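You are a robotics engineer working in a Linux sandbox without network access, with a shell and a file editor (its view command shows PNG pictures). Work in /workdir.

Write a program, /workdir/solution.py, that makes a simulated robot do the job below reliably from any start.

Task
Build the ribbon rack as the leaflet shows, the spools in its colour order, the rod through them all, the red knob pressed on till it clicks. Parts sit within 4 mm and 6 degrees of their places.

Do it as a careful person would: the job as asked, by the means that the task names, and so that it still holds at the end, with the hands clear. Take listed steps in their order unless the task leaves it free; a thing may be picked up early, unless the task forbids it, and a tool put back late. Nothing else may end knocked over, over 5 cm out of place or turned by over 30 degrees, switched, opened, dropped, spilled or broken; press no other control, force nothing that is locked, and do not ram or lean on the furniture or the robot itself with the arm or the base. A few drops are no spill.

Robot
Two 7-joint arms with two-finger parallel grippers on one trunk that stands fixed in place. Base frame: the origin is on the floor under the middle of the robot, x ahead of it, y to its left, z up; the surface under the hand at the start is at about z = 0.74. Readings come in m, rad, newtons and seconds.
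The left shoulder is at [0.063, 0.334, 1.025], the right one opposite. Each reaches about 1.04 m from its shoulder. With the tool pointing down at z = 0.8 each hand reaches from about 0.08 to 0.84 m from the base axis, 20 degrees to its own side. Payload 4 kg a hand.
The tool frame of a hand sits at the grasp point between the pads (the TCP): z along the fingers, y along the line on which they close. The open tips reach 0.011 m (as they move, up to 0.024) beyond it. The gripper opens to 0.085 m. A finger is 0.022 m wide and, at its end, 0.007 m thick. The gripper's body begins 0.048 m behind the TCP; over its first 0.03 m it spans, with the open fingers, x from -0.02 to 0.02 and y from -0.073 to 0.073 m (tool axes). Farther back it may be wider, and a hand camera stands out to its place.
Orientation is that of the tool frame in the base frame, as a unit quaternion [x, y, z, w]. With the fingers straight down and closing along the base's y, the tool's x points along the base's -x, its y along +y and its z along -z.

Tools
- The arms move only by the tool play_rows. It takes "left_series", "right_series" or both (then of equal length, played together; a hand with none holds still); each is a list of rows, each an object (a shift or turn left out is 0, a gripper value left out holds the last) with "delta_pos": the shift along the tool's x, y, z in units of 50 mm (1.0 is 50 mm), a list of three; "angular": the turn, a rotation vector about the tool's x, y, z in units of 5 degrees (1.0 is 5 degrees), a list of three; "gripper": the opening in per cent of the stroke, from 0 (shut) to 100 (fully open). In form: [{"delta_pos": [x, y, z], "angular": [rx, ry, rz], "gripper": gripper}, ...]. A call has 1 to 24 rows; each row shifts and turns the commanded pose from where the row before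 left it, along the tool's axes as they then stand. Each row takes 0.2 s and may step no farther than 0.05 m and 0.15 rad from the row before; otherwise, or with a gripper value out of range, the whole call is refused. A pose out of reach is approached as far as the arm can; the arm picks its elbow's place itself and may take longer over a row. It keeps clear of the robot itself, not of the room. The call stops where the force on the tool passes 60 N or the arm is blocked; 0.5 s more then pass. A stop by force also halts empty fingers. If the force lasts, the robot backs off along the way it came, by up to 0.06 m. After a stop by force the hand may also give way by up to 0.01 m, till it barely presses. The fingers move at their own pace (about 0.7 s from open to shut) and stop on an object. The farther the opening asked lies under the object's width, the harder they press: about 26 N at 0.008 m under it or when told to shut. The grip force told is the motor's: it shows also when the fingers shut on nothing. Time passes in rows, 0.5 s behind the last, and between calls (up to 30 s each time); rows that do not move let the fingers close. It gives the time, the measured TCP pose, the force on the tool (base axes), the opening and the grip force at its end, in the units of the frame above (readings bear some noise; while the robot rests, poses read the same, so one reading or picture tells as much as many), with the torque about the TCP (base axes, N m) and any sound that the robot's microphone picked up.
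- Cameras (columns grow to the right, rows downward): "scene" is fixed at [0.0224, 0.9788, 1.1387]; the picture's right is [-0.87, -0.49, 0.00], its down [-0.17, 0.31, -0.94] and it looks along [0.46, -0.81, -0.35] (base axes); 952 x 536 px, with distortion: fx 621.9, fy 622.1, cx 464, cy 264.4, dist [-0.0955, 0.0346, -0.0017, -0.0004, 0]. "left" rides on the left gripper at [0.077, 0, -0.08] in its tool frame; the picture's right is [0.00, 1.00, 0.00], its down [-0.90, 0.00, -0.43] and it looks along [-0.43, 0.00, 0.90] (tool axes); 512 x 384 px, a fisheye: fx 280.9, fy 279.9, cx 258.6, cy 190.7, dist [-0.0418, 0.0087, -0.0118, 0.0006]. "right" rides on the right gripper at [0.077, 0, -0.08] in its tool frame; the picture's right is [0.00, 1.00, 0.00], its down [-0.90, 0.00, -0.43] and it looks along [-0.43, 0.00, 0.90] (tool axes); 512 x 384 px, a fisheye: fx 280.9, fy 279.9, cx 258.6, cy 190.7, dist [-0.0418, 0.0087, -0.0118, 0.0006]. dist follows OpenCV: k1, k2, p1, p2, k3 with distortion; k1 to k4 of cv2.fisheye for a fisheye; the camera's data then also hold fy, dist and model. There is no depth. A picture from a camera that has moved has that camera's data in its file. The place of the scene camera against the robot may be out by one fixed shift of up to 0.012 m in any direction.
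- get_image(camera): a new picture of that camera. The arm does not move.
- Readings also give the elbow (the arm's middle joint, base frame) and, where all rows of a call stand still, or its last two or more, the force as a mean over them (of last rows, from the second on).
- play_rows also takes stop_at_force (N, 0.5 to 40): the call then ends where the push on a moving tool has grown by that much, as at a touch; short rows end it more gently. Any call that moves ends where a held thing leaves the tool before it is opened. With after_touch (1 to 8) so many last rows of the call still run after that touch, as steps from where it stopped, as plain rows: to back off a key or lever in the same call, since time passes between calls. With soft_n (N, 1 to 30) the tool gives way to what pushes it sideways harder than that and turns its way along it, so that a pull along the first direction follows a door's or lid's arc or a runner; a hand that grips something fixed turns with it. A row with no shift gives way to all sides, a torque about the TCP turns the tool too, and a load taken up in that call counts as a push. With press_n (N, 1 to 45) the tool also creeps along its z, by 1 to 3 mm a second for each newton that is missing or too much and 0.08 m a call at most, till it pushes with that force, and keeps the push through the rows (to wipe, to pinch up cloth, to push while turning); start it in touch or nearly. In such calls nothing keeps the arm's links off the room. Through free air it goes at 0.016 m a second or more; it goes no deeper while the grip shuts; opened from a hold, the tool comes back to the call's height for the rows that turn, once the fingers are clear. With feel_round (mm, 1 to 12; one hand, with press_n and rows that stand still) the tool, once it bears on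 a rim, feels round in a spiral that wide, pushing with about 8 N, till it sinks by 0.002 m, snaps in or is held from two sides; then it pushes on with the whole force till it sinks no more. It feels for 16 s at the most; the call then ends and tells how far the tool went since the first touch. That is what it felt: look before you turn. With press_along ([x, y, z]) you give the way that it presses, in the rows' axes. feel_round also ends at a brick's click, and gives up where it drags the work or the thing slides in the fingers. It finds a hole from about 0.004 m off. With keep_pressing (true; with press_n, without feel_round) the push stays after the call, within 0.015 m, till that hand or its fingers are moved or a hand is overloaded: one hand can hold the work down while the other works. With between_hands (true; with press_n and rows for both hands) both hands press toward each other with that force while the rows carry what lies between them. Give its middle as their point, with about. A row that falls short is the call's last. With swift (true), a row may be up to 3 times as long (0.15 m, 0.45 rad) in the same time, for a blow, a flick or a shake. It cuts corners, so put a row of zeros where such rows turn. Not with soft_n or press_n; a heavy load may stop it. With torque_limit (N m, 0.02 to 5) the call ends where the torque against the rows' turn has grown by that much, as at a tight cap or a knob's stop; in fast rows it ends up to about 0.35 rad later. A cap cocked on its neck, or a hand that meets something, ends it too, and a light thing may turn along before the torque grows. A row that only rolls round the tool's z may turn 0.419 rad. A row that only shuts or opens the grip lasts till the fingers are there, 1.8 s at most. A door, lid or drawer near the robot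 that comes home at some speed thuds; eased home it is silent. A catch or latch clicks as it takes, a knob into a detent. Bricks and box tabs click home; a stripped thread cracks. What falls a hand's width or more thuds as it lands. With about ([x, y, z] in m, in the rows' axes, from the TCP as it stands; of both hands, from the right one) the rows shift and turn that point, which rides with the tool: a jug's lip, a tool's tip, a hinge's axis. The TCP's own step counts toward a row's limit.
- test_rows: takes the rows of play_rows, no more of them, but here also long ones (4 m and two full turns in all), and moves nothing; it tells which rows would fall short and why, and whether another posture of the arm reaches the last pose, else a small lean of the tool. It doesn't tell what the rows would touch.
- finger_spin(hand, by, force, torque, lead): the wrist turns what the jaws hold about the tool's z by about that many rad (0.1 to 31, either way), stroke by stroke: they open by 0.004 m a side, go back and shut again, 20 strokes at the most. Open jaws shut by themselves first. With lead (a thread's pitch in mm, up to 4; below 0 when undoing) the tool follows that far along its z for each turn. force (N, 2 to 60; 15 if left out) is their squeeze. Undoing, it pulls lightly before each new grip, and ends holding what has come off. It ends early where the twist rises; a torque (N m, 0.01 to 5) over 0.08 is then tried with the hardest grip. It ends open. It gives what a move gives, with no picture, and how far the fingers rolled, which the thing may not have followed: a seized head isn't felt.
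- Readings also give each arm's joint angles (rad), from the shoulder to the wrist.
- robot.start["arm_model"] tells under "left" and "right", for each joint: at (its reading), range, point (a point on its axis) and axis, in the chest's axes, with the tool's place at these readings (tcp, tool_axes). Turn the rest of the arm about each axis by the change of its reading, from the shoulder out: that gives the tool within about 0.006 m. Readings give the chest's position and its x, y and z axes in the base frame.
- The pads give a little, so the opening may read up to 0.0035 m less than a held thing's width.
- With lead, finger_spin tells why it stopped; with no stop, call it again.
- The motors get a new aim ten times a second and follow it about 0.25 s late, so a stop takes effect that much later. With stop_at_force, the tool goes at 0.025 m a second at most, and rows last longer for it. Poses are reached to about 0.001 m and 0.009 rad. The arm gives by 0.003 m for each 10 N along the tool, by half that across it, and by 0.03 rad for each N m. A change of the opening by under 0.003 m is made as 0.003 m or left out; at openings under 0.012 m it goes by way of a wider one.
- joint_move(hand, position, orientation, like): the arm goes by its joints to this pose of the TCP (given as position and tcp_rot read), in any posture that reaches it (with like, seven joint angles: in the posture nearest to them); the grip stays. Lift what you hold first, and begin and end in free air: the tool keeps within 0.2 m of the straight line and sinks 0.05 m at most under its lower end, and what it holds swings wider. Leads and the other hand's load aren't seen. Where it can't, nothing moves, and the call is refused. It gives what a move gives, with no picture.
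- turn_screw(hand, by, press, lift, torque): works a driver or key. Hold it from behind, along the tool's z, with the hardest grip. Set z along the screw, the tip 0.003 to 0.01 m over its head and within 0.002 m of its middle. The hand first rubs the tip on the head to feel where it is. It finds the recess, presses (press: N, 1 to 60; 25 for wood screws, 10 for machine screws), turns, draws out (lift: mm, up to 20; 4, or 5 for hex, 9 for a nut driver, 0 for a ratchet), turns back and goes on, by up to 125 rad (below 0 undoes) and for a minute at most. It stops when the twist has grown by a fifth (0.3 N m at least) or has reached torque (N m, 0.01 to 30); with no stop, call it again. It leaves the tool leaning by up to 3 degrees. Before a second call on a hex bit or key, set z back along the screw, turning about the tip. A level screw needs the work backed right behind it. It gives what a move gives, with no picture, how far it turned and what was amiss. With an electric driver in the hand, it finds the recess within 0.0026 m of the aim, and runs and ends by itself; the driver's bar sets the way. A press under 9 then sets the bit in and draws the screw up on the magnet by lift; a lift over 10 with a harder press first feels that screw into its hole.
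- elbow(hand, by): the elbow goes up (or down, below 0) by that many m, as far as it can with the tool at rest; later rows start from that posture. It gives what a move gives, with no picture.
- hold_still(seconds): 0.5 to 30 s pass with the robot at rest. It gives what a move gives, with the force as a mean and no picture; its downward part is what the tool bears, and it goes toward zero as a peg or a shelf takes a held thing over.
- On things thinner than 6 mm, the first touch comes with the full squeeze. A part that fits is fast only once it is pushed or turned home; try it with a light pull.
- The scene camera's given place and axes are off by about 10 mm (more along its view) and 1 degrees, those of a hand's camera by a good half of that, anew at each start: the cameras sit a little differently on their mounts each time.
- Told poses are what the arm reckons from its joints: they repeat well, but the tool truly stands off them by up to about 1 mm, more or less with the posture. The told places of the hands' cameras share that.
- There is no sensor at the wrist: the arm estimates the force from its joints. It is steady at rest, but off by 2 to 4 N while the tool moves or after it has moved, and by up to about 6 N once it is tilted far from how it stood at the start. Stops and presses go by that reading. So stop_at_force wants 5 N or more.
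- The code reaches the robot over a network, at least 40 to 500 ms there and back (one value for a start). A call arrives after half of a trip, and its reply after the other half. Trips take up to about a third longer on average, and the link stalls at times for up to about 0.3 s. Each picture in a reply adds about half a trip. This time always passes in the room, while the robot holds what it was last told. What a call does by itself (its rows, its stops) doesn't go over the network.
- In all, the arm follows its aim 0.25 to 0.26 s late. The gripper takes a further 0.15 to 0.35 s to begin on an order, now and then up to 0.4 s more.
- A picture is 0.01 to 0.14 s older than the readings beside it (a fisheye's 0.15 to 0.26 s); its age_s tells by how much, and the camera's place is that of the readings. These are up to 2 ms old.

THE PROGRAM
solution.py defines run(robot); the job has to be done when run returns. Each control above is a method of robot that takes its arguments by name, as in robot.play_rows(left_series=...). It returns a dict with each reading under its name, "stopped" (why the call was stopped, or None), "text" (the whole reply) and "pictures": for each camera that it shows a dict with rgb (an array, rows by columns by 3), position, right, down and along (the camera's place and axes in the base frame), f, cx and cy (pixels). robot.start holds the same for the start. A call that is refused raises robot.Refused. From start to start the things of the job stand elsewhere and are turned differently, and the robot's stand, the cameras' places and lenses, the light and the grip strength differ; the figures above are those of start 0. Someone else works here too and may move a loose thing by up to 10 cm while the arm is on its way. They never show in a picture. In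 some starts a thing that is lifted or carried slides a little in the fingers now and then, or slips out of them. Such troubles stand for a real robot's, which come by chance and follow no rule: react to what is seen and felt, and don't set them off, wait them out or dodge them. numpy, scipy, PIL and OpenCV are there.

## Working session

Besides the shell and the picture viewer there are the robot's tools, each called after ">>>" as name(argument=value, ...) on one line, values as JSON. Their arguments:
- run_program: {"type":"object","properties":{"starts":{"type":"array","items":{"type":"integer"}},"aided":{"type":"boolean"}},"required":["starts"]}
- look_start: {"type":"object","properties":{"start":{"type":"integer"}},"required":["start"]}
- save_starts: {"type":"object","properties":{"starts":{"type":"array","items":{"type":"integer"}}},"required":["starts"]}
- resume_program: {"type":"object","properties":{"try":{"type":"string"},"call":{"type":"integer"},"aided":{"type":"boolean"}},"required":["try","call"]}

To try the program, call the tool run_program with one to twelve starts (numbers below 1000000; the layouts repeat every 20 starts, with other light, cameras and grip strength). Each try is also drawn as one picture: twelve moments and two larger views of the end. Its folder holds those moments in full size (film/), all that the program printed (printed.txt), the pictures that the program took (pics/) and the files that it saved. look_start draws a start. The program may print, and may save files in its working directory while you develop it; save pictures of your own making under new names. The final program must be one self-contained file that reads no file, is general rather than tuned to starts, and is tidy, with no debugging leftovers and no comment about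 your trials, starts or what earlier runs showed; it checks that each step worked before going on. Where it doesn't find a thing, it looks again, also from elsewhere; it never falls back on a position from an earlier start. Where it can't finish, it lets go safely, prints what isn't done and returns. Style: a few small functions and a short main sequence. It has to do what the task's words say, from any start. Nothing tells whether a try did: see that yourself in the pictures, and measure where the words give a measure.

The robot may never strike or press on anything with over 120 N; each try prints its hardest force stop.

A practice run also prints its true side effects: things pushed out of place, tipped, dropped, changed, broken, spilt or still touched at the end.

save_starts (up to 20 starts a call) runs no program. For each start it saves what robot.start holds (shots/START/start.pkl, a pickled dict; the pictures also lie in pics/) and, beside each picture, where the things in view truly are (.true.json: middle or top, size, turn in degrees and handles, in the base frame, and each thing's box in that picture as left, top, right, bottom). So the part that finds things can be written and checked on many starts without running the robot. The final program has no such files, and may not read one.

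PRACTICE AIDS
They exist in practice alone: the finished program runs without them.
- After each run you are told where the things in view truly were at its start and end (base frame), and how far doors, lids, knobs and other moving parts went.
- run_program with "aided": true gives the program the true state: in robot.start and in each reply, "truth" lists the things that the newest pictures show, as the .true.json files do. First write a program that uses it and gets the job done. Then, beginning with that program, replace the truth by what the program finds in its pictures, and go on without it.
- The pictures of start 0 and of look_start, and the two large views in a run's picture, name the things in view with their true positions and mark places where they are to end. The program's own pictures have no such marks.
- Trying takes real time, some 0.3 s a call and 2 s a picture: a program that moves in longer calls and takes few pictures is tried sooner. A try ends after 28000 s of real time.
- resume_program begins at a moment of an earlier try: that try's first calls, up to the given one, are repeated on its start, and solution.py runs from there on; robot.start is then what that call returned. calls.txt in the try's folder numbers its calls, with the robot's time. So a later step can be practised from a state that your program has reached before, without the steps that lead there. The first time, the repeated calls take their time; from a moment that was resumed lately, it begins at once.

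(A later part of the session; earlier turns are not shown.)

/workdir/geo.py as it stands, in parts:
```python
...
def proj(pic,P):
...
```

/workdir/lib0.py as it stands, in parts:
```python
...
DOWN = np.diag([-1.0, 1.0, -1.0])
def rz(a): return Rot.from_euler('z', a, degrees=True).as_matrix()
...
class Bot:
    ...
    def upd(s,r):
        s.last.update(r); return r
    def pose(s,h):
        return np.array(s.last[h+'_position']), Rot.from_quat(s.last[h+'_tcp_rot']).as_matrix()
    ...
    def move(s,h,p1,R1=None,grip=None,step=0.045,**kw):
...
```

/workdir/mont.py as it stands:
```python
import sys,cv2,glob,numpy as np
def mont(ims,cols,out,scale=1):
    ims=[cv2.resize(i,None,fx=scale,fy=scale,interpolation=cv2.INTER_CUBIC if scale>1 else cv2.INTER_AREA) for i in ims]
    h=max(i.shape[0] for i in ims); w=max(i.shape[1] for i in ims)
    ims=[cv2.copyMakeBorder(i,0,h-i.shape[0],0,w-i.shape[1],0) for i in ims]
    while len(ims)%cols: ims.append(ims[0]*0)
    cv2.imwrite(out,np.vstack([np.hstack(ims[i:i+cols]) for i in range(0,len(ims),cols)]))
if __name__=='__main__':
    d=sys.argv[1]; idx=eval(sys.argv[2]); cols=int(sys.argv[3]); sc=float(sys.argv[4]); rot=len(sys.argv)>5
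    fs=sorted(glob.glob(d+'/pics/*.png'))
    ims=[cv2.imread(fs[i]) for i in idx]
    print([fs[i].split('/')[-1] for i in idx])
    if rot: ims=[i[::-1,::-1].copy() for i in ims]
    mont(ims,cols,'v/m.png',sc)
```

>>> run_program(starts=[1,2,7,10], aided=true)

```text
start 1: the program ran to its end; ended at 88 s after 62 calls; force stops 0; side effects: none; picture: runs/004_start1/film.png
truly, at the start (base frame, m): ribbon rack base middle [0.545, 0.071, 0.754], turned -91.0 degrees; rack end middle [0.579, 0.408, 0.784], turned -96.0 degrees; guide bar middle [0.482, 0.368, 0.757], turned -96.0 degrees; rack end middle [0.569, 0.309, 0.784], turned -96.0 degrees; guide bar middle [0.438, 0.372, 0.757], turned -96.0 degrees; pink ribbon spool middle [0.445, -0.23, 0.775], turned -167.0 degrees; orange ribbon spool middle [0.53, -0.149, 0.775], turned -167.0 degrees; yellow ribbon spool middle [0.556, -0.267, 0.775], turned -167.0 degrees; green ribbon spool middle [0.432, -0.171, 0.775], turned -167.0 degrees; blue ribbon spool middle [0.472, -0.347, 0.775], turned -167.0 degrees; purple ribbon spool middle [0.543, -0.208, 0.775], turned -167.0 degrees; spool rod middle [0.391, 0.377, 0.764], turned -110.0 degrees; red end knob middle [0.375, -0.215, 0.765], turned 103.0 degrees; white ribbon spool middle [0.459, -0.288, 0.775], turned -167.0 degrees; ribbon spool board middle [0.481, -0.253, 0.75], turned -77.0 degrees; rack parts board middle [0.502, 0.366, 0.75], turned -96.0 degrees
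truly, at the end (base frame, m): ribbon rack base middle [0.545, 0.071, 0.754], turned -91.0 degrees; rack end middle [0.579, 0.408, 0.784], turned -96.0 degrees; guide bar middle [0.482, 0.368, 0.757], turned -96.0 degrees; rack end middle [0.569, 0.309, 0.784], turned -96.0 degrees; guide bar middle [0.438, 0.372, 0.757], turned -96.0 degrees; pink ribbon spool middle [0.445, -0.23, 0.775], turned -167.0 degrees; orange ribbon spool middle [0.53, -0.149, 0.775], turned -167.0 degrees; yellow ribbon spool middle [0.556, -0.267, 0.775], turned -167.0 degrees; green ribbon spool middle [0.432, -0.171, 0.775], turned -167.0 degrees; blue ribbon spool middle [0.472, -0.347, 0.775], turned -167.0 degrees; purple ribbon spool middle [0.543, -0.208, 0.775], turned -167.0 degrees; spool rod middle [0.391, 0.377, 0.764], turned -110.0 degrees; red end knob middle [0.375, -0.215, 0.765], turned 103.0 degrees; white ribbon spool middle [0.459, -0.288, 0.775], turned -167.0 degrees; ribbon spool board middle [0.481, -0.253, 0.75], turned -77.0 degrees; rack parts board middle [0.502, 0.366, 0.75], turned -96.0 degrees
, 0.5] w 0.0851 t 17.9 []
left at [0.565  0.016  0.9171] err [-0.3  0.8 -0.4] [-0.16 -0.03  0.05] F [0.3, 0.5, 0.2] w 0.0851 t 20.9 []
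left at [0.5399 0.0715 0.8796] err [-0.1  0.5  1.4] [-0.26  0.17 -0.51] F [0.3, 0.7, -0.3] w 0.0851 t 24.1 []
left at [0.6211 0.0705 0.8512] err [ 0.1 -0.5 -1.2] [ 0.58 -0.04  0.01] F [0.5, 0.8, 1.2] w 0.0851 t 26.9 []
left at [0.5654 0.1273 0.9172] err [ 0.1  0.5 -0.3] [-0.15 -0.38  0.11] F [1.7, -0.8, -0.4] w 0.0851 t 30.1 []
left at [0.5452 0.0817 0.9078] err [ 0.  -0.7  0.1] [-0.01  0.11 -0.18] F [0.9, 0.1, -0.2] w 0.0851 t 32.2 []
left at [0.5449 0.0826 0.9077] err [-0.3  0.2  0. ] [-0.03  0.11 -0.02] F [1.6, -0.4, 0.5] w 0.0851 t 33.6 []
left at [0.5448 0.0826 0.9078] err [-0.4  0.2  0.1] [-0.03  0.11 -0.02] F [1.9, -0.3, 0.4] w 0.0851 t 34.6 []
left at [0.5462 0.0818 0.907 ] err [ 1.  -0.6 -0.7] [ 0.45 -0.05  0.04] F [1.2, -0.1, 0.7] w 0.0851 t 35.5 []
left at [0.5447 0.0825 0.9078] err [-0.5  0.1  0.1] [-0.1  -0.3  -0.11] F [1.3, 0.0, 0.4] w 0.0851 t 36.5 []
left at [0.5009 0.3407 1.0614] err [ 0.9 -0.3  1.4] [-0.11  0.23  0.46] F [0.1, -0.1, -0.3] w 0.0851 t 39.7 []
right at [0.6165 0.0705 0.943 ] err [-0.8 -0.5 -1.6] [-0.11  0.11 -0.  ] F [0.9, 0.6, -2.5] w 0.0851 t 42.1 []
right at [0.5662 0.0147 0.9186] err [ 0.9 -0.5  1.1] [ 0.13  0.19 -0.11] F [0.4, -0.3, -2.7] w 0.0851 t 45.1 []
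right at [0.5394 0.0712 0.8784] err [-0.6  0.2  0.2] [-0.25 -0.19  0.07] F [1.8, -0.2, -1.7] w 0.0851 t 48.5 []
right at [0.6021 0.0711 0.8586] err [-18.9   0.1   6.2] [0.25 9.45 0.07] F [0.8, -0.3, -1.9] w 0.0851 t 51.0 []
right at [0.5648 0.1273 0.9177] err [-0.5  0.5  0.2] [-0.19 -0.13 -0.05] F [1.9, 1.4, -3.7] w 0.0851 t 54.1 []
right at [0.5455 0.0822 0.9074] err [ 0.3 -0.2 -0.3] [ 0.31  0.11 -0.14] F [1.8, 1.2, -1.8] w 0.0851 t 56.3 []
right at [ 0.4996 -0.1992  1.0602] err [-0.4 -0.2  0.2] [0.23 0.23 0.11] F [1.9, -0.1, -3.2] w 0.0851 t 60.0 []
left at [0.5505 0.6206 0.9502] err [ 0.5 -0.4  0.2] [-0.18  0.15  0.18] F [0.2, -0.2, -0.4] w 0.0851 t 62.8 []
left at [0.5494 0.6217 0.85  ] err [-0.6  0.7  0. ] [ 0.01 -0.16 -0.16] F [0.6, -0.4, 0.5] w 0.0851 t 64.2 []
100 0.0851 65.1; 70 0.0592 67.1; 30 0.0253 69.1; 12 0.0102 70.9; 0 0.0 72.7; right at [ 0.5496 -0.4788  0.9508] err [-0.4  0.2  0.8] [ 0.07 -0.09 -0.1 ] F [1.0, 1.3, -3.2] w 0.0851 t 76.6 []
right at [ 0.5503 -0.4797  0.8502] err [ 0.3 -0.7  0.2] [0. 0. 0.] F [1.7, 0.1, -1.4] w 0.0851 t 78.7 []
100 0.0851 79.7; 70 0.0592 81.5; 30 0.0253 83.4; 12 0.0099 85.2; 0 0.0 87.0;

start 2: the program ran to its end; ended at 86 s after 62 calls; force stops 0; side effects: none; picture: runs/004_start2/film.png
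truly, at the start (base frame, m): ribbon rack base middle [0.425, 0.02, 0.754], turned -87.0 degrees; rack end middle [0.487, 0.352, 0.784], turned -98.0 degrees; guide bar middle [0.389, 0.315, 0.757], turned -98.0 degrees; rack end middle [0.473, 0.253, 0.784], turned -98.0 degrees; guide bar middle [0.345, 0.321, 0.757], turned -98.0 degrees; pink ribbon spool middle [0.353, -0.237, 0.775], turned 169.0 degrees; orange ribbon spool middle [0.462, -0.197, 0.775], turned 169.0 degrees; yellow ribbon spool middle [0.439, -0.315, 0.775], turned 169.0 degrees; green ribbon spool middle [0.364, -0.178, 0.775], turned 169.0 degrees; blue ribbon spool middle [0.33, -0.355, 0.775], turned 169.0 degrees; purple ribbon spool middle [0.451, -0.256, 0.775], turned 169.0 degrees; spool rod middle [0.298, 0.328, 0.764], turned -112.0 degrees; red end knob middle [0.294, -0.195, 0.765], turned 80.0 degrees; white ribbon spool middle [0.341, -0.296, 0.775], turned 169.0 degrees; ribbon spool board middle [0.376, -0.272, 0.75], turned -101.0 degrees; ribbon rack leaflet middle [0.7, 0.016, 0.873], turned -85.0 degrees
truly, at the end (base frame, m): ribbon rack base middle [0.425, 0.02, 0.754], turned -87.0 degrees; rack end middle [0.487, 0.352, 0.784], turned -98.0 degrees; guide bar middle [0.389, 0.315, 0.757], turned -98.0 degrees; rack end middle [0.473, 0.253, 0.784], turned -98.0 degrees; guide bar middle [0.345, 0.321, 0.757], turned -98.0 degrees; pink ribbon spool middle [0.353, -0.237, 0.775], turned 169.0 degrees; orange ribbon spool middle [0.462, -0.197, 0.775], turned 169.0 degrees; yellow ribbon spool middle [0.439, -0.315, 0.775], turned 169.0 degrees; green ribbon spool middle [0.364, -0.178, 0.775], turned 169.0 degrees; blue ribbon spool middle [0.33, -0.355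, 0.775], turned 169.0 degrees; purple ribbon spool middle [0.451, -0.256, 0.775], turned 169.0 degrees; spool rod middle [0.298, 0.328, 0.764], turned -112.0 degrees; red end knob middle [0.294, -0.195, 0.765], turned 80.0 degrees; rack parts board middle [0.409, 0.313, 0.75], turned -98.0 degrees; white ribbon spool middle [0.341, -0.296, 0.775], turned 169.0 degrees; ribbon spool board middle [0.376, -0.272, 0.75], turned -101.0 degrees
 18.8 []
left at [ 0.4448 -0.0366  0.9163] err [-0.5 -0.8 -1.2] [-0.04 -0.25  0.05] F [1.1, -0.3, 0.0] w 0.0851 t 22.4 []
left at [0.4202 0.0199 0.8788] err [ 0.2 -0.1  0.6] [-0.36 -0.19  0.05] F [-1.7, -0.5, -1.0] w 0.0851 t 25.5 []
left at [0.5006 0.0186 0.8532] err [-0.4 -1.4  0.8] [-0.11  0.3   0.02] F [-1.5, -1.1, 1.7] w 0.0851 t 27.7 []
left at [0.4465 0.077  0.9168] err [ 1.2  1.2 -0.7] [ 0.19  0.13 -0.05] F [0.6, -0.4, -1.6] w 0.0851 t 30.9 []
left at [0.4244 0.0319 0.9072] err [-0.   0.6 -0.5] [ 0.03  0.03 -0.1 ] F [-0.9, 0.1, 0.2] w 0.0851 t 32.9 []
left at [0.4242 0.0316 0.9079] err [-0.2  0.3  0.2] [ 0.09 -0.04  0.07] F [-1.2, 1.2, 1.2] w 0.0851 t 34.4 []
left at [0.4248 0.0311 0.9077] err [ 0.4 -0.2  0. ] [ 0.09 -0.04  0.07] F [-0.2, 0.5, 0.4] w 0.0851 t 35.3 []
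left at [0.4248 0.0311 0.9078] err [ 0.4 -0.2  0.1] [ 0.09 -0.04  0.07] F [-0.2, 0.5, 0.4] w 0.0851 t 36.3 []
left at [0.4233 0.0312 0.9082] err [-1.1 -0.1  0.5] [-0.4   0.26  0.01] F [-0.6, 1.1, -0.5] w 0.0851 t 37.2 []
left at [0.4999 0.2917 1.0591] err [-0.1  1.7 -0.9] [-0.23  0.11 -0.  ] F [-0.3, -0.1, -1.0] w 0.0851 t 40.5 []
right at [0.4985 0.0195 0.9431] err [ 1.2 -0.5 -1.5] [-0.46 -0.11  0.11] F [2.0, -0.8, -1.0] w 0.0851 t 42.6 []
right at [ 0.4453 -0.0359  0.9175] err [-0.  -0.1 -0. ] [ 0.09 -0.07  0.21] F [1.4, -0.3, -0.3] w 0.0851 t 45.5 []
right at [0.4189 0.0203 0.8789] err [-1.1  0.3  0.7] [ 0.15 -0.08 -0.21] F [0.9, -1.2, -2.1] w 0.0851 t 48.8 []
right at [0.5015 0.0202 0.8522] err [ 0.5  0.2 -0.2] [ 0.09 -0.15 -0.13] F [0.7, 0.2, -0.9] w 0.0851 t 51.0 []
right at [0.4461 0.0751 0.9178] err [ 0.8 -0.7  0.3] [-0.32  0.06  0.36] F [1.2, 0.1, -1.9] w 0.0851 t 54.1 []
right at [0.4233 0.0321 0.9078] err [-1.1  0.8  0.1] [ 0.1   0.12 -0.09] F [-0.8, 0.7, -0.5] w 0.0851 t 56.1 []
right at [ 0.5008 -0.2507  1.0601] err [ 0.8 -0.7  0.1] [0.34 0.23 0.11] F [-0.4, -2.1, 0.6] w 0.0851 t 59.6 []
left at [0.5498 0.5691 0.949 ] err [-0.2 -0.9 -1. ] [-0.2   0.47  0.02] F [0.5, -0.9, -0.6] w 0.0851 t 62.6 []
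left at [0.5502 0.5704 0.8503] err [0.2 0.4 0.3] [ 0.01 -0.16 -0.  ] F [1.1, 0.1, 0.1] w 0.0851 t 64.0 []
100 0.0851 64.9; 70 0.0591 66.8; 30 0.0251 68.9; 12 0.0106 70.6; 0 0.0 72.3; right at [ 0.5496 -0.5309  0.9508] err [-0.4 -0.9  0.8] [ 0.31 -0.19 -0.18] F [0.3, 0.5, -0.7] w 0.0851 t 75.5 []
right at [ 0.5496 -0.5296  0.8507] err [-0.4  0.4  0.7] [0.   0.   0.16] F [0.1, 0.0, -0.6] w 0.0851 t 76.9 []
100 0.0851 77.9; 70 0.0591 80.0; 30 0.0251 81.9; 12 0.0099 83.6; 0 0.0 85.3;

start 7: the program ran to its end; ended at 75 s after 62 calls; force stops 0; side effects: none; picture: runs/004_start7/film.png
truly, at the start (base frame, m): ribbon rack base middle [0.545, 0.06, 0.754], turned -71.0 degrees; rack end middle [0.576, 0.438, 0.784], turned -87.0 degrees; guide bar middle [0.487, 0.384, 0.757], turned -87.0 degrees; rack end middle [0.581, 0.338, 0.784], turned -87.0 degrees; guide bar middle [0.443, 0.382, 0.757], turned -87.0 degrees; pink ribbon spool middle [0.457, -0.206, 0.775], turned -177.0 degrees; orange ribbon spool middle [0.554, -0.141, 0.775], turned -177.0 degrees; yellow ribbon spool middle [0.56, -0.261, 0.775], turned -177.0 degrees; green ribbon spool middle [0.454, -0.146, 0.775], turned -177.0 degrees; blue ribbon spool middle [0.463, -0.326, 0.775], turned -177.0 degrees; purple ribbon spool middle [0.557, -0.201, 0.775], turned -177.0 degrees; spool rod middle [0.395, 0.379, 0.764], turned -102.0 degrees; red end knob middle [0.39, -0.179, 0.765], turned 93.0 degrees; white ribbon spool middle [0.46, -0.266, 0.775], turned -177.0 degrees; ribbon spool board middle [0.488, -0.235, 0.75], turned -87.0 degrees; rack parts board middle [0.507, 0.385, 0.75], turned -87.0 degrees
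truly, at the end (base frame, m): ribbon rack base middle [0.545, 0.06, 0.754], turned -71.0 degrees; rack end middle [0.576, 0.438, 0.784], turned -87.0 degrees; guide bar middle [0.487, 0.384, 0.757], turned -87.0 degrees; rack end middle [0.581, 0.338, 0.784], turned -87.0 degrees; guide bar middle [0.443, 0.382, 0.757], turned -87.0 degrees; pink ribbon spool middle [0.457, -0.206, 0.775], turned -177.0 degrees; orange ribbon spool middle [0.554, -0.141, 0.775], turned -177.0 degrees; yellow ribbon spool middle [0.56, -0.261, 0.775], turned -177.0 degrees; green ribbon spool middle [0.454, -0.146, 0.775], turned -177.0 degrees; blue ribbon spool middle [0.463, -0.326, 0.775], turned -177.0 degrees; purple ribbon spool middle [0.557, -0.201, 0.775], turned -177.0 degrees; spool rod middle [0.395, 0.379, 0.764], turned -102.0 degrees; red end knob middle [0.39, -0.179, 0.765], turned 93.0 degrees; white ribbon spool middle [0.46, -0.266, 0.775], turned -177.0 degrees; rack parts board middle [0.507, 0.385, 0.75], turned -87.0 degrees; ribbon spool board middle [0.488, -0.235, 0.75], turned -87.0 degrees
 2.9, -0.6] w 0.0851 t 16.9 []
left at [0.565  0.0051 0.9163] err [-0.3  0.9 -1.2] [0.38 0.15 0.05] F [1.1, 1.7, -1.4] w 0.0851 t 19.3 []
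left at [0.5401 0.0589 0.8793] err [ 0.1 -1.1  1.1] [-0.11  0.04 -0.02] F [0.1, -0.2, -1.9] w 0.0851 t 22.1 []
left at [0.6204 0.06   0.8522] err [-0.6  0.  -0.2] [-0.09 -0.04  0.13] F [1.7, 1.6, -0.6] w 0.0851 t 24.3 []
left at [0.5658 0.1161 0.9171] err [ 0.5  0.3 -0.4] [ 0.25  0.04 -0.05] F [3.0, 1.7, -1.0] w 0.0851 t 27.1 []
left at [0.5416 0.0704 0.9082] err [ 0.3 -0.3  0.5] [-0.27 -0.13  0.  ] F [0.9, 1.7, -0.2] w 0.0851 t 28.9 []
left at [0.541  0.0715 0.9075] err [-0.3  0.8 -0.2] [-0.13 -0.1   0.18] F [0.6, 0.7, -0.2] w 0.0851 t 29.8 []
left at [0.5415 0.0706 0.9071] err [ 0.2 -0.1 -0.6] [ 0.59  0.43 -0.24] F [0.0, 1.3, 0.1] w 0.0851 t 30.6 []
left at [0.5411 0.07   0.9089] err [-0.2 -0.7  1.2] [-0.14 -0.11  0.27] F [0.4, 3.4, -1.0] w 0.0851 t 31.3 []
left at [0.5409 0.0713 0.9072] err [-0.4  0.6 -0.5] [-0.06 -0.11 -0.3 ] F [1.5, 2.9, -0.6] w 0.0851 t 32.1 []
left at [0.501  0.3304 1.0601] err [1.  0.4 0.1] [-0.23  0.23  0.23] F [0.2, 0.7, -0.9] w 0.0851 t 35.4 []
right at [0.6176 0.0614 0.9447] err [0.3 1.4 0.1] [-0.11 -0.11 -0.11] F [-1.2, 0.1, 1.2] w 0.0851 t 37.6 []
right at [0.5655 0.0036 0.918 ] err [ 0.2 -0.6  0.5] [ 0.44 -0.17  0.21] F [-1.2, 0.7, -0.3] w 0.0851 t 40.1 []
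right at [0.5388 0.06   0.8785] err [-1.2 -0.   0.3] [-0.07 -0.08 -0.25] F [-0.6, -2.0, 1.3] w 0.0851 t 42.9 []
right at [0.6048 0.0593 0.8571] err [-16.2  -0.7   4.7] [0.17 8.07 0.32] F [-0.7, 1.3, -1.9] w 0.0851 t 45.3 []
right at [0.5643 0.1162 0.9172] err [-1.   0.4 -0.3] [ 0.07 -0.09 -0.62] F [-0.3, 1.4, -0.2] w 0.0851 t 47.8 []
right at [0.5415 0.0699 0.908 ] err [ 0.2 -0.8  0.3] [-0.43  0.1   0.3 ] F [-0.9, 1.4, 0.0] w 0.0851 t 49.8 []
right at [ 0.5007 -0.2092  1.0609] err [0.7 0.8 0.9] [ 0.23 -0.11 -0.  ] F [-0.8, 0.3, 0.2] w 0.0851 t 53.2 []
left at [0.5516 0.61   0.9504] err [ 1.6 -0.   0.4] [0.13 0.34 0.51] F [0.3, 0.1, -1.0] w 0.0851 t 55.8 []
left at [0.5495 0.6104 0.8504] err [-0.5  0.4  0.4] [-0.06 -0.25 -0.16] F [1.4, 1.0, 0.4] w 0.0851 t 56.9 []
100 0.0851 57.7; 70 0.0592 59.1; 30 0.0253 60.6; 12 0.0103 62.0; 0 0.0 63.3; right at [ 0.5485 -0.4916  0.951 ] err [-1.5 -1.6  1. ] [ 0.13 -0.34  0.14] F [-1.1, 0.4, -0.3] w 0.0851 t 66.1 []
right at [ 0.5508 -0.4899  0.8512] err [0.8 0.1 1.2] [-0.18 -0.15  0.09] F [-1.7, 0.5, -1.4] w 0.0851 t 68.0 []
100 0.0851 69.5; 70 0.0592 70.8; 30 0.0253 72.2; 12 0.0099 73.7; 0 0.0 74.9;

start 10: the program ran to its end; ended at 88 s after 62 calls; force stops 0; side effects: none; picture: runs/004_start10/film.png
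truly, at the start (base frame, m): ribbon rack base middle [0.421, 0.11, 0.754], turned -105.0 degrees; rack end middle [0.468, 0.452, 0.784], turned -91.0 degrees; guide bar middle [0.375, 0.404, 0.757], turned -91.0 degrees; rack end middle [0.466, 0.352, 0.784], turned -91.0 degrees; guide bar middle [0.331, 0.405, 0.757], turned -91.0 degrees; pink ribbon spool middle [0.349, -0.183, 0.775], turned -157.0 degrees; orange ribbon spool middle [0.418, -0.089, 0.775], turned -157.0 degrees; yellow ribbon spool middle [0.465, -0.2, 0.775], turned -157.0 degrees; green ribbon spool middle [0.326, -0.128, 0.775], turned -157.0 degrees; blue ribbon spool middle [0.396, -0.294, 0.775], turned -157.0 degrees; purple ribbon spool middle [0.441, -0.144, 0.775], turned -157.0 degrees; spool rod middle [0.283, 0.406, 0.764], turned -105.0 degrees; red end knob middle [0.277, -0.182, 0.765], turned 113.0 degrees; white ribbon spool middle [0.373, -0.239, 0.775], turned -157.0 degrees; ribbon spool board middle [0.388, -0.2, 0.75], turned -67.0 degrees; ribbon rack leaflet middle [0.71, 0.11, 0.873], turned -96.0 degrees
truly, at the end (base frame, m): ribbon rack base middle [0.421, 0.11, 0.754], turned -105.0 degrees; rack end middle [0.468, 0.452, 0.784], turned -91.0 degrees; guide bar middle [0.375, 0.404, 0.757], turned -91.0 degrees; rack end middle [0.466, 0.352, 0.784], turned -91.0 degrees; guide bar middle [0.331, 0.405, 0.757], turned -91.0 degrees; pink ribbon spool middle [0.349, -0.183, 0.775], turned -157.0 degrees; orange ribbon spool middle [0.418, -0.089, 0.775], turned -157.0 degrees; yellow ribbon spool middle [0.465, -0.2, 0.775], turned -157.0 degrees; green ribbon spool middle [0.326, -0.128, 0.775], turned -157.0 degrees; blue ribbon spool middle [0.396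, -0.294, 0.775], turned -157.0 degrees; purple ribbon spool middle [0.441, -0.144, 0.775], turned -157.0 degrees; spool rod middle [0.283, 0.406, 0.764], turned -105.0 degrees; red end knob middle [0.277, -0.182, 0.765], turned 113.0 degrees; white ribbon spool middle [0.373, -0.239, 0.775], turned -157.0 degrees; ribbon spool board middle [0.388, -0.2, 0.75], turned -67.0 degrees; rack parts board middle [0.395, 0.404, 0.75], turned -91.0 degrees
0.0851 t 19.1 []
left at [0.4409 0.0551 0.9173] err [-0.4  0.9 -0.2] [ 0.19 -0.13  0.05] F [1.6, 0.3, 0.3] w 0.0851 t 22.2 []
left at [0.4162 0.1089 0.8783] err [ 0.2 -1.1  0.1] [-0.27 -0.3   0.19] F [0.3, -1.8, -0.6] w 0.0851 t 26.2 []
left at [0.4974 0.1096 0.8527] err [ 0.4 -0.4  0.3] [-0.04  0.55 -0.23] F [-0.3, -1.6, 1.4] w 0.0851 t 28.6 []
left at [0.4412 0.167  0.9181] err [-0.1  1.2  0.6] [ 0.36 -0.31  0.04] F [1.1, -1.3, -1.8] w 0.0851 t 31.7 []
left at [0.4243 0.1202 0.9074] err [ 0.4 -0.8 -0.3] [-0.31  0.12  0.04] F [1.2, -0.7, 0.5] w 0.0851 t 33.6 []
left at [0.4242 0.1214 0.907 ] err [ 0.3  0.4 -0.7] [ 0.41  0.2  -0.35] F [0.4, -3.1, -0.2] w 0.0851 t 35.0 []
left at [0.4239 0.1213 0.9079] err [-0.   0.3  0.2] [ 0.19 -0.2   0.27] F [0.7, -0.7, -0.2] w 0.0851 t 36.0 []
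left at [0.4239 0.1206 0.9082] err [-0.  -0.4  0.5] [-0.33 -0.04  0.04] F [0.8, -1.9, 0.9] w 0.0851 t 37.1 []
left at [0.4235 0.1215 0.9066] err [-0.4  0.5 -1.1] [-0.33 -0.04  0.04] F [-0.2, -2.2, 0.2] w 0.0851 t 38.1 []
left at [0.5008 0.3795 1.0622] err [ 0.8 -0.5  2.2] [ 0.11 -0.34 -0.  ] F [-1.6, -0.7, -0.6] w 0.0851 t 40.9 []
right at [0.4943 0.1101 0.9438] err [ 1.   0.1 -0.8] [-0.34  0.23  0.46] F [0.9, -0.2, 0.4] w 0.0851 t 43.1 []
right at [0.4414 0.0543 0.9184] err [0.1 0.1 0.9] [-0.01 -0.41  0.05] F [-0.2, 0.3, 1.5] w 0.0851 t 46.2 []
right at [0.4153 0.1096 0.8775] err [-0.7 -0.4 -0.7] [-0.05  0.04 -0.36] F [0.3, 0.1, 1.6] w 0.0851 t 49.5 []
right at [0.4973 0.1096 0.8519] err [ 0.3 -0.4 -0.5] [ 0.02 -0.04  0.11] F [-0.3, 0.3, -0.5] w 0.0851 t 52.0 []
right at [0.4413 0.1656 0.9175] err [-0.  -0.2 -0. ] [-0.13  0.19 -0.05] F [0.0, 0.7, -0.2] w 0.0851 t 55.2 []
right at [0.4235 0.1213 0.9095] err [-0.4  0.3  1.8] [-0.06  0.01 -0.09] F [0.0, 0.9, 0.5] w 0.0851 t 57.1 []
right at [ 0.5011 -0.1609  1.058 ] err [ 1.1 -0.9 -2. ] [ 0.23 -0.46  0.34] F [-0.1, -0.6, 0.7] w 0.0851 t 60.4 []
left at [0.5502 0.6599 0.9487] err [ 0.2 -0.1 -1.3] [0.24 0.1  0.18] F [2.2, -0.7, 0.8] w 0.0851 t 63.7 []
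left at [0.5508 0.6589 0.8502] err [ 0.8 -1.1  0.2] [-0.25  0.06 -0.  ] F [0.8, 1.8, 1.2] w 0.0851 t 65.1 []
100 0.0851 66.1; 70 0.0592 68.0; 30 0.0253 70.1; 12 0.0103 72.0; 0 0.0 73.9; right at [ 0.5508 -0.4405  0.9503] err [ 0.8 -0.5  0.3] [ 0.01  0.16 -0.18] F [-0.5, 0.6, -0.9] w 0.0851 t 77.2 []
right at [ 0.5496 -0.4395  0.8502] err [-0.4  0.5  0.2] [-0.18 -0.15  0.09] F [-1.3, 0.2, 2.8] w 0.0851 t 78.6 []
100 0.0851 79.6; 70 0.0592 81.7; 30 0.0253 83.8; 12 0.0103 85.7; 0 0.0 87.7;
```

```bash
cd /workdir && head -9 runs/004_start1/printed.txt | cut -c1-200; cat lib0.py > solution.py; cat >> solution.py <<'E'
def run(robot):
    import sys; sys.stdout=open('log.txt','w')
    b=Bot(robot);h='left'
    d=np.sign(b.last[h+'_joint angles'][6]);p=np.array([0.5,0.3,0.95])
    b.move(h,p,rz(d*90)@DOWN); b.move(h,p,rz(180)@DOWN)
    def step(name,dp,da=(0,0,0),n=1,**kw):
        p0,R0=b.pose(h);q0=np.array(b.last[h+'_joint angles'])
        b.upd(robot.play_rows(left_series=[{'delta_pos':list(np.array(dp)/50/n),'angular':list(np.array(da)/5/n)}]*n,**kw))
        p1,R1=b.pose(h)
        print(name,dp,da,'->',np.round(R0.T@(p1-p0)*1000-dp,1),np.round(np.degrees(Rot.from_matrix(R0.T@R1).as_rotvec())-da,1),np.round((b.last[h+'_joint angles']-q0)*1000).astype(int))
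    for i in range(3): step('still',(0,0,0))
    for i in range(8): step('x',(0.3,0,0))
    for i in range(4): step('y',(0,0.6,0))
    for i in range(4): step('z',(0,0,1))
    for i in range(4): step('z',(0,0,3))
    for i in range(3): step('zf',(0,0,10),n=4,stop_at_force=8)
    for i in range(4): step('r',(0,0,0),(0,0.2,0))
    for i in range(2): step('still',(0,0,0),n=10)
    sys.stdout.flush()
E
```

```text
left at [0.4999 0.3412 1.0616] err [-0.1  0.2  1.6] [ 0.16 -0.   -0.16] F [0.5, 0.1, -0.4] w 0.0851 t 3.1 []
left at [0.4999 0.3405 1.0596] err [-0.1 -0.5 -0.4] [-0.23 -0.46 -0.  ] F [1.1, 0.7, 0.4] w 0.0851 t 6.3 []
2.564 [-0.049, 0.321, -0.026, 1.424, 0.005, 1.401, 0.023] [0.1919, 0.342, 1.424] True
[-0.049, 0.321, -0.028, 1.424, 0.005, 1.401, 0.026] [0.1929, 0.342, 1.4239]
right at [ 0.5    -0.1985  1.0599] err [ 0.   0.5 -0.1] [ 0.   -0.16  0.16] F [1.2, 0.3, -2.1] w 0.0851 t 10.5 []
right at [ 0.5001 -0.1988  1.0597] err [ 0.1  0.2 -0.3] [ 0.34 -0.23 -0.  ] F [1.2, 0.2, -0.9] w 0.0851 t 13.7 []
2.461 [0.12, 0.377, -0.246, 1.358, 0.086, 1.419, -0.363] [0.213, -0.317, 1.417] True
[0.119, 0.377, -0.246, 1.358, 0.086, 1.419, -0.36] [0.213, -0.317, 1.417]
left at [0.6194 0.0717 0.9438] err [ 2.1  0.7 -0.8] [ 0.34  0.34 -0.23] F [-0.7, 1.5, 0.5] w 0.0851 t 17.9 []
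```

>>> run_program(starts=[1])

```text
start 1: the program ran to its end; ended at 43 s after 34 calls; force stops 0; side effects: none; picture: runs/005_start1/film.png
truly, at the start (base frame, m): ribbon rack base middle [0.545, 0.071, 0.754], turned -91.0 degrees; rack end middle [0.579, 0.408, 0.784], turned -96.0 degrees; guide bar middle [0.482, 0.368, 0.757], turned -96.0 degrees; rack end middle [0.569, 0.309, 0.784], turned -96.0 degrees; guide bar middle [0.438, 0.372, 0.757], turned -96.0 degrees; pink ribbon spool middle [0.445, -0.23, 0.775], turned -167.0 degrees; orange ribbon spool middle [0.53, -0.149, 0.775], turned -167.0 degrees; yellow ribbon spool middle [0.556, -0.267, 0.775], turned -167.0 degrees; green ribbon spool middle [0.432, -0.171, 0.775], turned -167.0 degrees; blue ribbon spool middle [0.472, -0.347, 0.775], turned -167.0 degrees; purple ribbon spool middle [0.543, -0.208, 0.775], turned -167.0 degrees; spool rod middle [0.391, 0.377, 0.764], turned -110.0 degrees; red end knob middle [0.375, -0.215, 0.765], turned 103.0 degrees; white ribbon spool middle [0.459, -0.288, 0.775], turned -167.0 degrees; ribbon spool board middle [0.481, -0.253, 0.75], turned -77.0 degrees; rack parts board middle [0.502, 0.366, 0.75], turned -96.0 degrees
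truly, at the end (base frame, m): ribbon rack base middle [0.545, 0.071, 0.754], turned -91.0 degrees; rack end middle [0.579, 0.408, 0.784], turned -96.0 degrees; guide bar middle [0.482, 0.368, 0.757], turned -96.0 degrees; rack end middle [0.569, 0.309, 0.784], turned -96.0 degrees; guide bar middle [0.438, 0.372, 0.757], turned -96.0 degrees; pink ribbon spool middle [0.445, -0.23, 0.775], turned -167.0 degrees; orange ribbon spool middle [0.53, -0.149, 0.775], turned -167.0 degrees; yellow ribbon spool middle [0.556, -0.267, 0.775], turned -167.0 degrees; green ribbon spool middle [0.432, -0.171, 0.775], turned -167.0 degrees; blue ribbon spool middle [0.472, -0.347, 0.775], turned -167.0 degrees; purple ribbon spool middle [0.543, -0.208, 0.775], turned -167.0 degrees; spool rod middle [0.391, 0.377, 0.764], turned -110.0 degrees; red end knob middle [0.375, -0.215, 0.765], turned 103.0 degrees; rack parts board middle [0.502, 0.366, 0.75], turned -96.0 degrees; white ribbon spool middle [0.459, -0.288, 0.775], turned -167.0 degrees; ribbon spool board middle [0.481, -0.253, 0.75], turned -77.0 degrees
```

```bash
cd /workdir && cat runs/005_start1/log.txt
```

```text
left at [0.4997 0.3    0.9506] err [-0.3  0.   0.6] [ 0.    0.16 -0.16] F [0.7, 0.3, 0.3] w 0.0851 t 3.1 []
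left at [0.4997 0.2993 0.9495] err [-0.3 -0.7 -0.5] [-0.11  0.    0.11] F [0.7, 0.6, 0.3] w 0.0851 t 6.3 []
still (0, 0, 0) (0, 0, 0) -> [-0.1 -0.4  0.1] [0. 0. 0.] [-2  0  0  0  0  1  0]
still (0, 0, 0) (0, 0, 0) -> [0. 0. 0.] [0. 0. 0.] [0 0 0 0 0 0 0]
still (0, 0, 0) (0, 0, 0) -> [0. 0. 0.] [0. 0. 0.] [0 0 0 0 0 0 0]
x (0.3, 0, 0) (0, 0, 0) -> [-0.3  0.   0. ] [0. 0. 0.] [0 0 0 0 0 0 0]
x (0.3, 0, 0) (0, 0, 0) -> [-0.3  0.   0. ] [0. 0. 0.] [0 0 0 0 0 0 0]
x (0.3, 0, 0) (0, 0, 0) -> [ 0.9 -0.6 -0. ] [-0.  -0.1 -0. ] [ 0  2  2 -4  0  0  0]
x (0.3, 0, 0) (0, 0, 0) -> [-0.4  0.   0. ] [0.  0.1 0. ] [ 0  0 -2  0  0  0  0]
x (0.3, 0, 0) (0, 0, 0) -> [-0.2 -0.  -0. ] [0. 0. 0.] [0 0 0 0 0 0 0]
x (0.3, 0, 0) (0, 0, 0) -> [0.6 0.7 0.6] [-0.  -0.1 -0. ] [ 0  3  0 -3  0  0  0]
x (0.3, 0, 0) (0, 0, 0) -> [-0.5 -0.3  0.1] [0.  0.1 0. ] [ 0 -2  0  2  0  0  0]
x (0.3, 0, 0) (0, 0, 0) -> [-0.3 -0.   0.1] [0. 0. 0.] [0 0 0 0 0 0 0]
y (0, 0.6, 0) (0, 0, 0) -> [0.2 0.3 0. ] [0. 0. 0.] [ 2  2  0 -2  0  0 -2]
y (0, 0.6, 0) (0, 0, 0) -> [-0.  -0.7 -0. ] [0. 0. 0.] [0 0 0 0 0 0 0]
y (0, 0.6, 0) (0, 0, 0) -> [ 0.4  0.4 -0.2] [0. 0. 0.] [ 2  0  0 -2  0  0 -1]
y (0, 0.6, 0) (0, 0, 0) -> [-0.  -0.6  0.1] [0. 0. 0.] [0 0 0 0 0 0 0]
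z (0, 0, 1) (0, 0, 0) -> [0.5 1.  0.1] [-0.  -0.1 -0. ] [ 1  4  0  0  0 -1 -2]
z (0, 0, 1) (0, 0, 0) -> [-0.6 -0.5 -0.6] [0. 0. 0.] [-1 -2  0  5  0 -4  0]
z (0, 0, 1) (0, 0, 0) -> [-0.2  0.1  0.2] [0. 0. 0.] [ 0  2  0  2  0 -2  0]
z (0, 0, 1) (0, 0, 0) -> [-0.1 -0.1 -0.1] [0. 0. 0.] [ 0  0  0  2  0 -3  0]
z (0, 0, 3) (0, 0, 0) -> [ 0.  -0.   0.4] [0. 0. 0.] [ 0  5  0  5  0 -9  0]
z (0, 0, 3) (0, 0, 0) -> [-0.1 -0.  -0.1] [0.  0.1 0. ] [ 0  3 -2  5  0 -9  0]
z (0, 0, 3) (0, 0, 0) -> [0.  0.2 0.2] [-0.  -0.1 -0. ] [ 0  4  0  4  0 -8  2]
z (0, 0, 3) (0, 0, 0) -> [ 0.3 -0.  -0.4] [0. 0. 0.] [ 0  3  0  5 -1 -9  0]
zf (0, 0, 10) (0, 0, 0) -> [ 0.  -0.   0.5] [0. 0. 0.] [  0  14   0  16   0 -30   0]
zf (0, 0, 10) (0, 0, 0) -> [ 0.1  0.3 -0.6] [0.  0.1 0. ] [  0  13  -1  17  -2 -29   0]
zf (0, 0, 10) (0, 0, 0) -> [ 0.2 -0.3 -0.2] [-0.  -0.1 -0. ] [ -2  13   0  12   0 -27   1]
r (0, 0, 0) (0, 0.2, 0) -> [-0.   0.  -0.1] [ 0.  -0.1  0. ] [0 0 0 0 0 0 0]
r (0, 0, 0) (0, 0.2, 0) -> [-0.3 -0.1  0.1] [0.2 0.1 0. ] [  3  -5   1   9   3 -12  -3]
r (0, 0, 0) (0, 0.2, 0) -> [ 0.1 -0.1  0.3] [ 0.  -0.2  0. ] [0 0 0 0 0 0 0]
r (0, 0, 0) (0, 0.2, 0) -> [ 0.  -0.  -0.1] [ 0.  -0.2  0. ] [0 0 0 0 0 0 0]
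still (0, 0, 0) (0, 0, 0) -> [0. 0. 0.] [0. 0. 0.] [0 0 0 0 0 0 0]
still (0, 0, 0) (0, 0, 0) -> [0. 0. 0.] [0. 0. 0.] [0 0 0 0 0 0 0]
```

```bash
cd /workdir
python3 - <<'E'
import pickle,cv2,numpy as np
from mont import mont
ims=[]
for s in (1,2,7,10):
    S=pickle.load(open(f'runs/004_start{s}/shots.pkl','rb'))
    for i in (0,1,{1:14,2:15,7:17,10:23}[s]):
        h,r,l=S[i]; ims.append(r['pictures'][h]['rgb'][...,::-1].copy())
mont(ims,3,'v/m.png',1)
E
```

```text
(no output)
```

View /workdir/v/m.png

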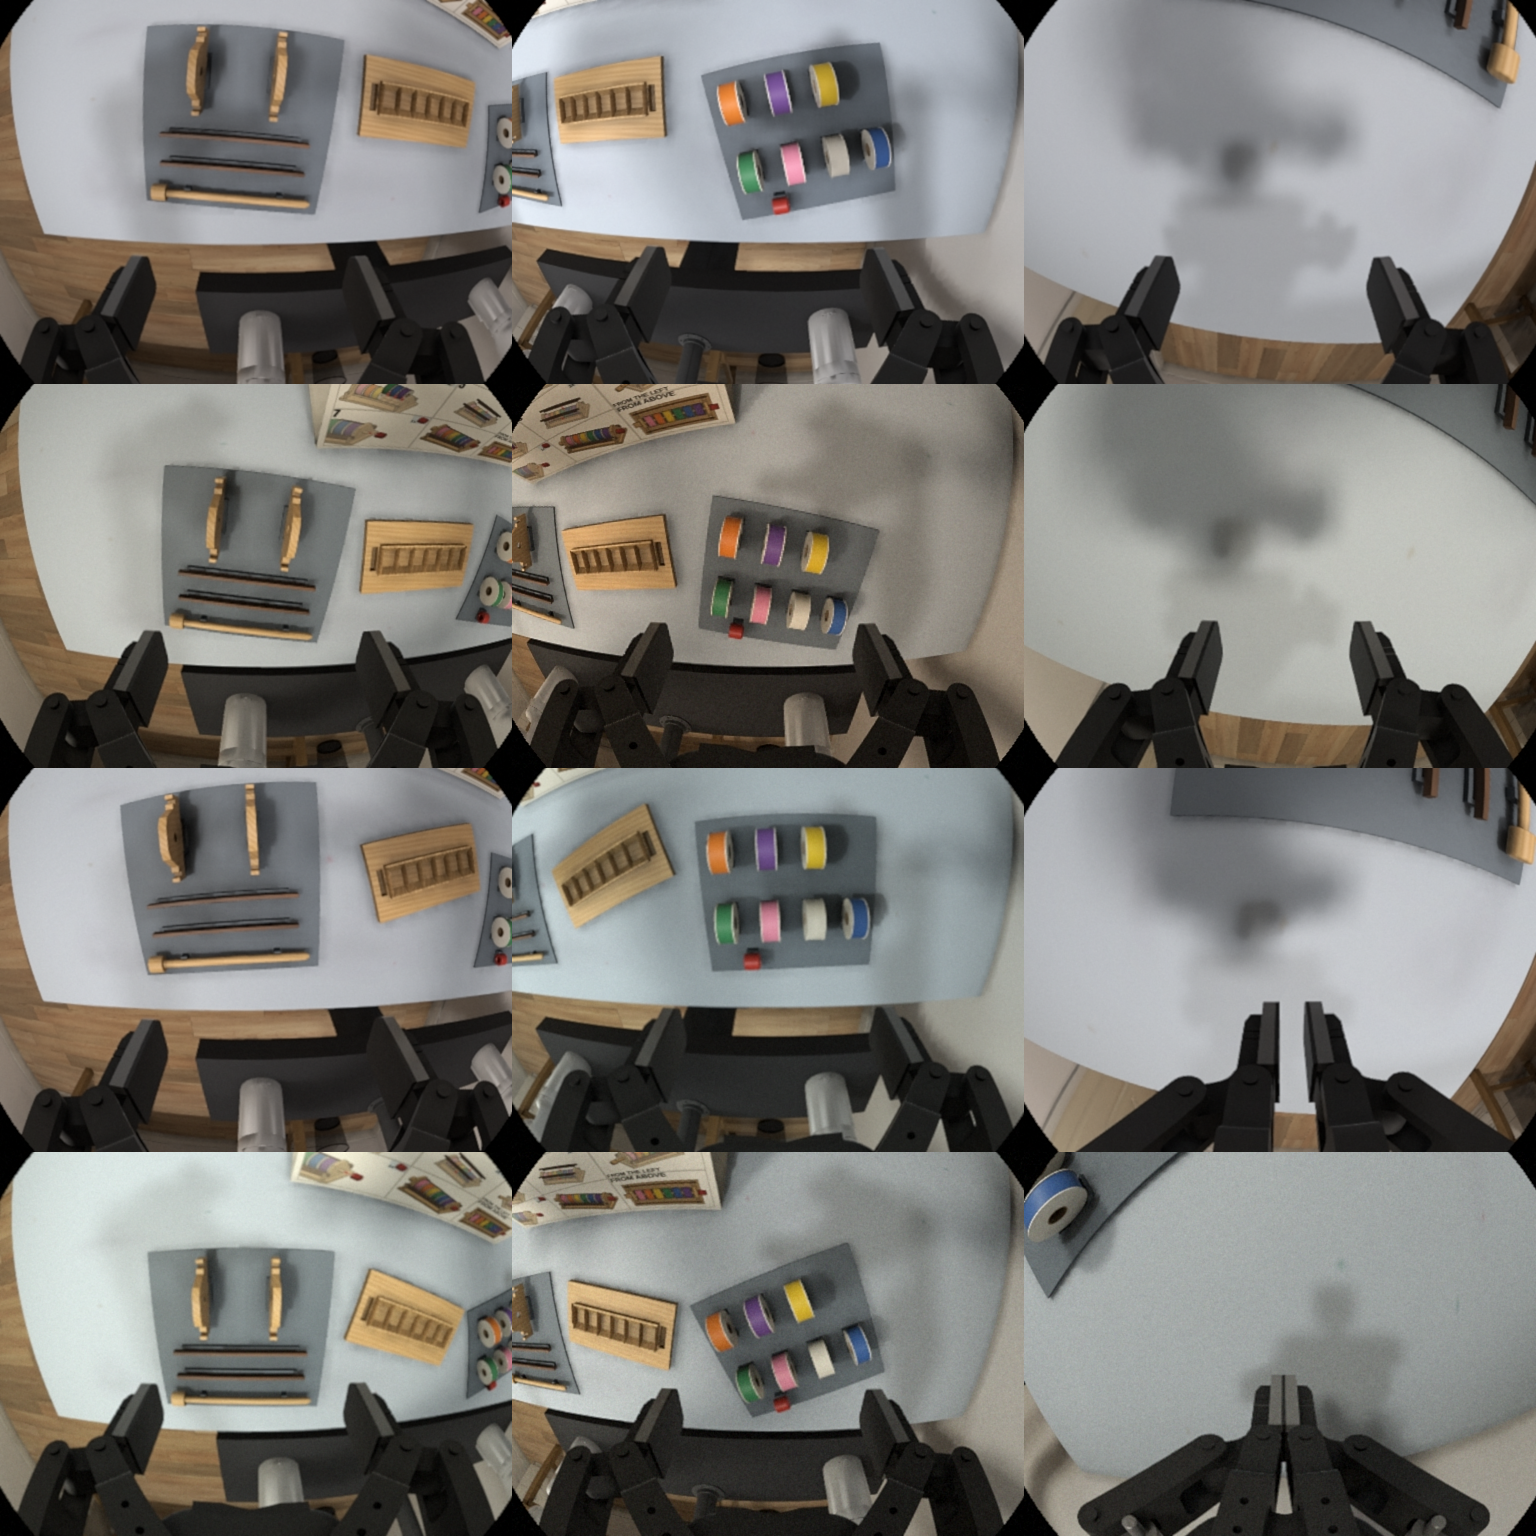

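```bash
cd /workdir && cat > col.py <<'E'
import pickle,json,numpy as np,cv2
from geo import *; from lib0 import rz
from collections import defaultdict
D=defaultdict(list)
def pics():
    for i in range(20):
        s=pickle.load(open(f'shots/{i}/start.pkl','rb'))
        for c in ('left','right'): yield s['pictures'][c],json.load(open(f'shots/{i}/pics/000_{c}.true.json'))['things']
    for s in (1,2,7,10):
        for h,r,l in pickle.load(open(f'runs/004_start{s}/shots.pkl','rb'))[:14]: yield r['pictures'][h],r['truth']
HUE=dict(pink=345,orange=22,yellow=46,green=135,blue=215,purple=278,red=2,base=32,end=32,bar=18,rod=32,white=38)
for p,T in pics():
    rgb=p['rgb'].astype(np.float32)+1
    c=cv2.blur(rgb,(5,5))[::4,::4].reshape(-1,3);c=c[(c.min(1)>70)&(c.min(1)>0.75*c.max(1))&(c.max(1)<250)]
    g=np.median(c/c.mean(1,keepdims=True),0); lvl=np.percentile(c.mean(1),80)
    D['cast'].append(np.r_[g[0],g[2],lvl])
    hsv=cv2.cvtColor(cv2.GaussianBlur(rgb/g/255,(0,0),0.8),cv2.COLOR_RGB2HSV)
    for t in T:
        k=[k for k in HUE if k in t['name'].split()]
        if not k: continue
        k=k[0];u,v=proj(p,np.array(t['centre'])+[0,0,0.02 if 'spool' in t['name'] and k!='rod' else 0.005])[0].astype(int)
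        if not(60<u<450 and 10<v<225): continue
        w=hsv[v-7:v+8,u-7:u+8].reshape(-1,3).copy();dh=(w[:,0]-HUE[k]+180)%360-180;w[:,0]=HUE[k]+dh
        w=w[(abs(dh)<30)&(w[:,1]>(0.25 if k!='white' else 0.08))]
        if len(w)>15: D[k].append(np.median(w[np.argsort(-w[:,1]*w[:,2])[:len(w)//2]],0))
np.set_printoptions(precision=2,suppress=True)
for k,v in D.items(): print(k,len(v),*np.percentile(v,[0,5,50,95,100],axis=0).T)
E
python3 col.py
```

```text
cast 96 [0.92 0.95 0.99 1.05 1.05] [0.94 0.94 1.   1.04 1.06] [123.72 152.58 179.67 208.52 228.91]
base 87 [29.43 30.38 31.06 31.99 32.51] [0.39 0.43 0.48 0.54 0.63] [0.28 0.37 0.54 0.65 0.78]
end 42 [30.16 30.57 31.69 32.72 33.62] [0.41 0.41 0.49 0.53 0.54] [0.29 0.31 0.47 0.88 0.95]
bar 42 [22.4  22.65 23.19 24.1  24.41] [0.29 0.3  0.33 0.38 0.38] [0.35 0.38 0.46 0.54 0.55]
pink 22 [347.3  347.77 348.76 349.27 350.49] [0.35 0.36 0.39 0.41 0.41] [0.5  0.55 0.81 0.97 1.  ]
orange 35 [22.81 23.15 24.02 24.99 25.06] [0.53 0.7  0.74 0.78 0.79] [0.49 0.54 0.72 0.89 1.  ]
yellow 24 [42.62 43.18 44.67 45.78 48.91] [0.7  0.71 0.74 0.79 0.8 ] [0.43 0.46 0.77 0.96 0.97]
green 34 [129.79 130.33 132.27 134.01 134.55] [0.38 0.39 0.42 0.45 0.46] [0.29 0.34 0.44 0.55 0.61]
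blue 22 [217.23 217.46 217.91 218.5  218.54] [0.51 0.51 0.54 0.55 0.55] [0.24 0.31 0.5  0.6  0.63]
purple 27 [279.09 279.27 280.67 282.55 283.18] [0.35 0.37 0.39 0.41 0.42] [0.28 0.29 0.43 0.59 0.62]
red 20 [4.47 4.56 4.77 5.23 5.32] [0.64 0.66 0.7  0.73 0.73] [0.37 0.43 0.61 0.72 0.77]
white 22 [33.55 33.85 34.65 36.54 36.57] [0.14 0.14 0.15 0.2  0.2 ] [0.46 0.5  0.78 0.9  0.93]
rod 18 [32.38 32.66 33.03 33.95 35.25] [0.41 0.41 0.44 0.45 0.45] [0.61 0.64 0.76 0.93 0.97]
```

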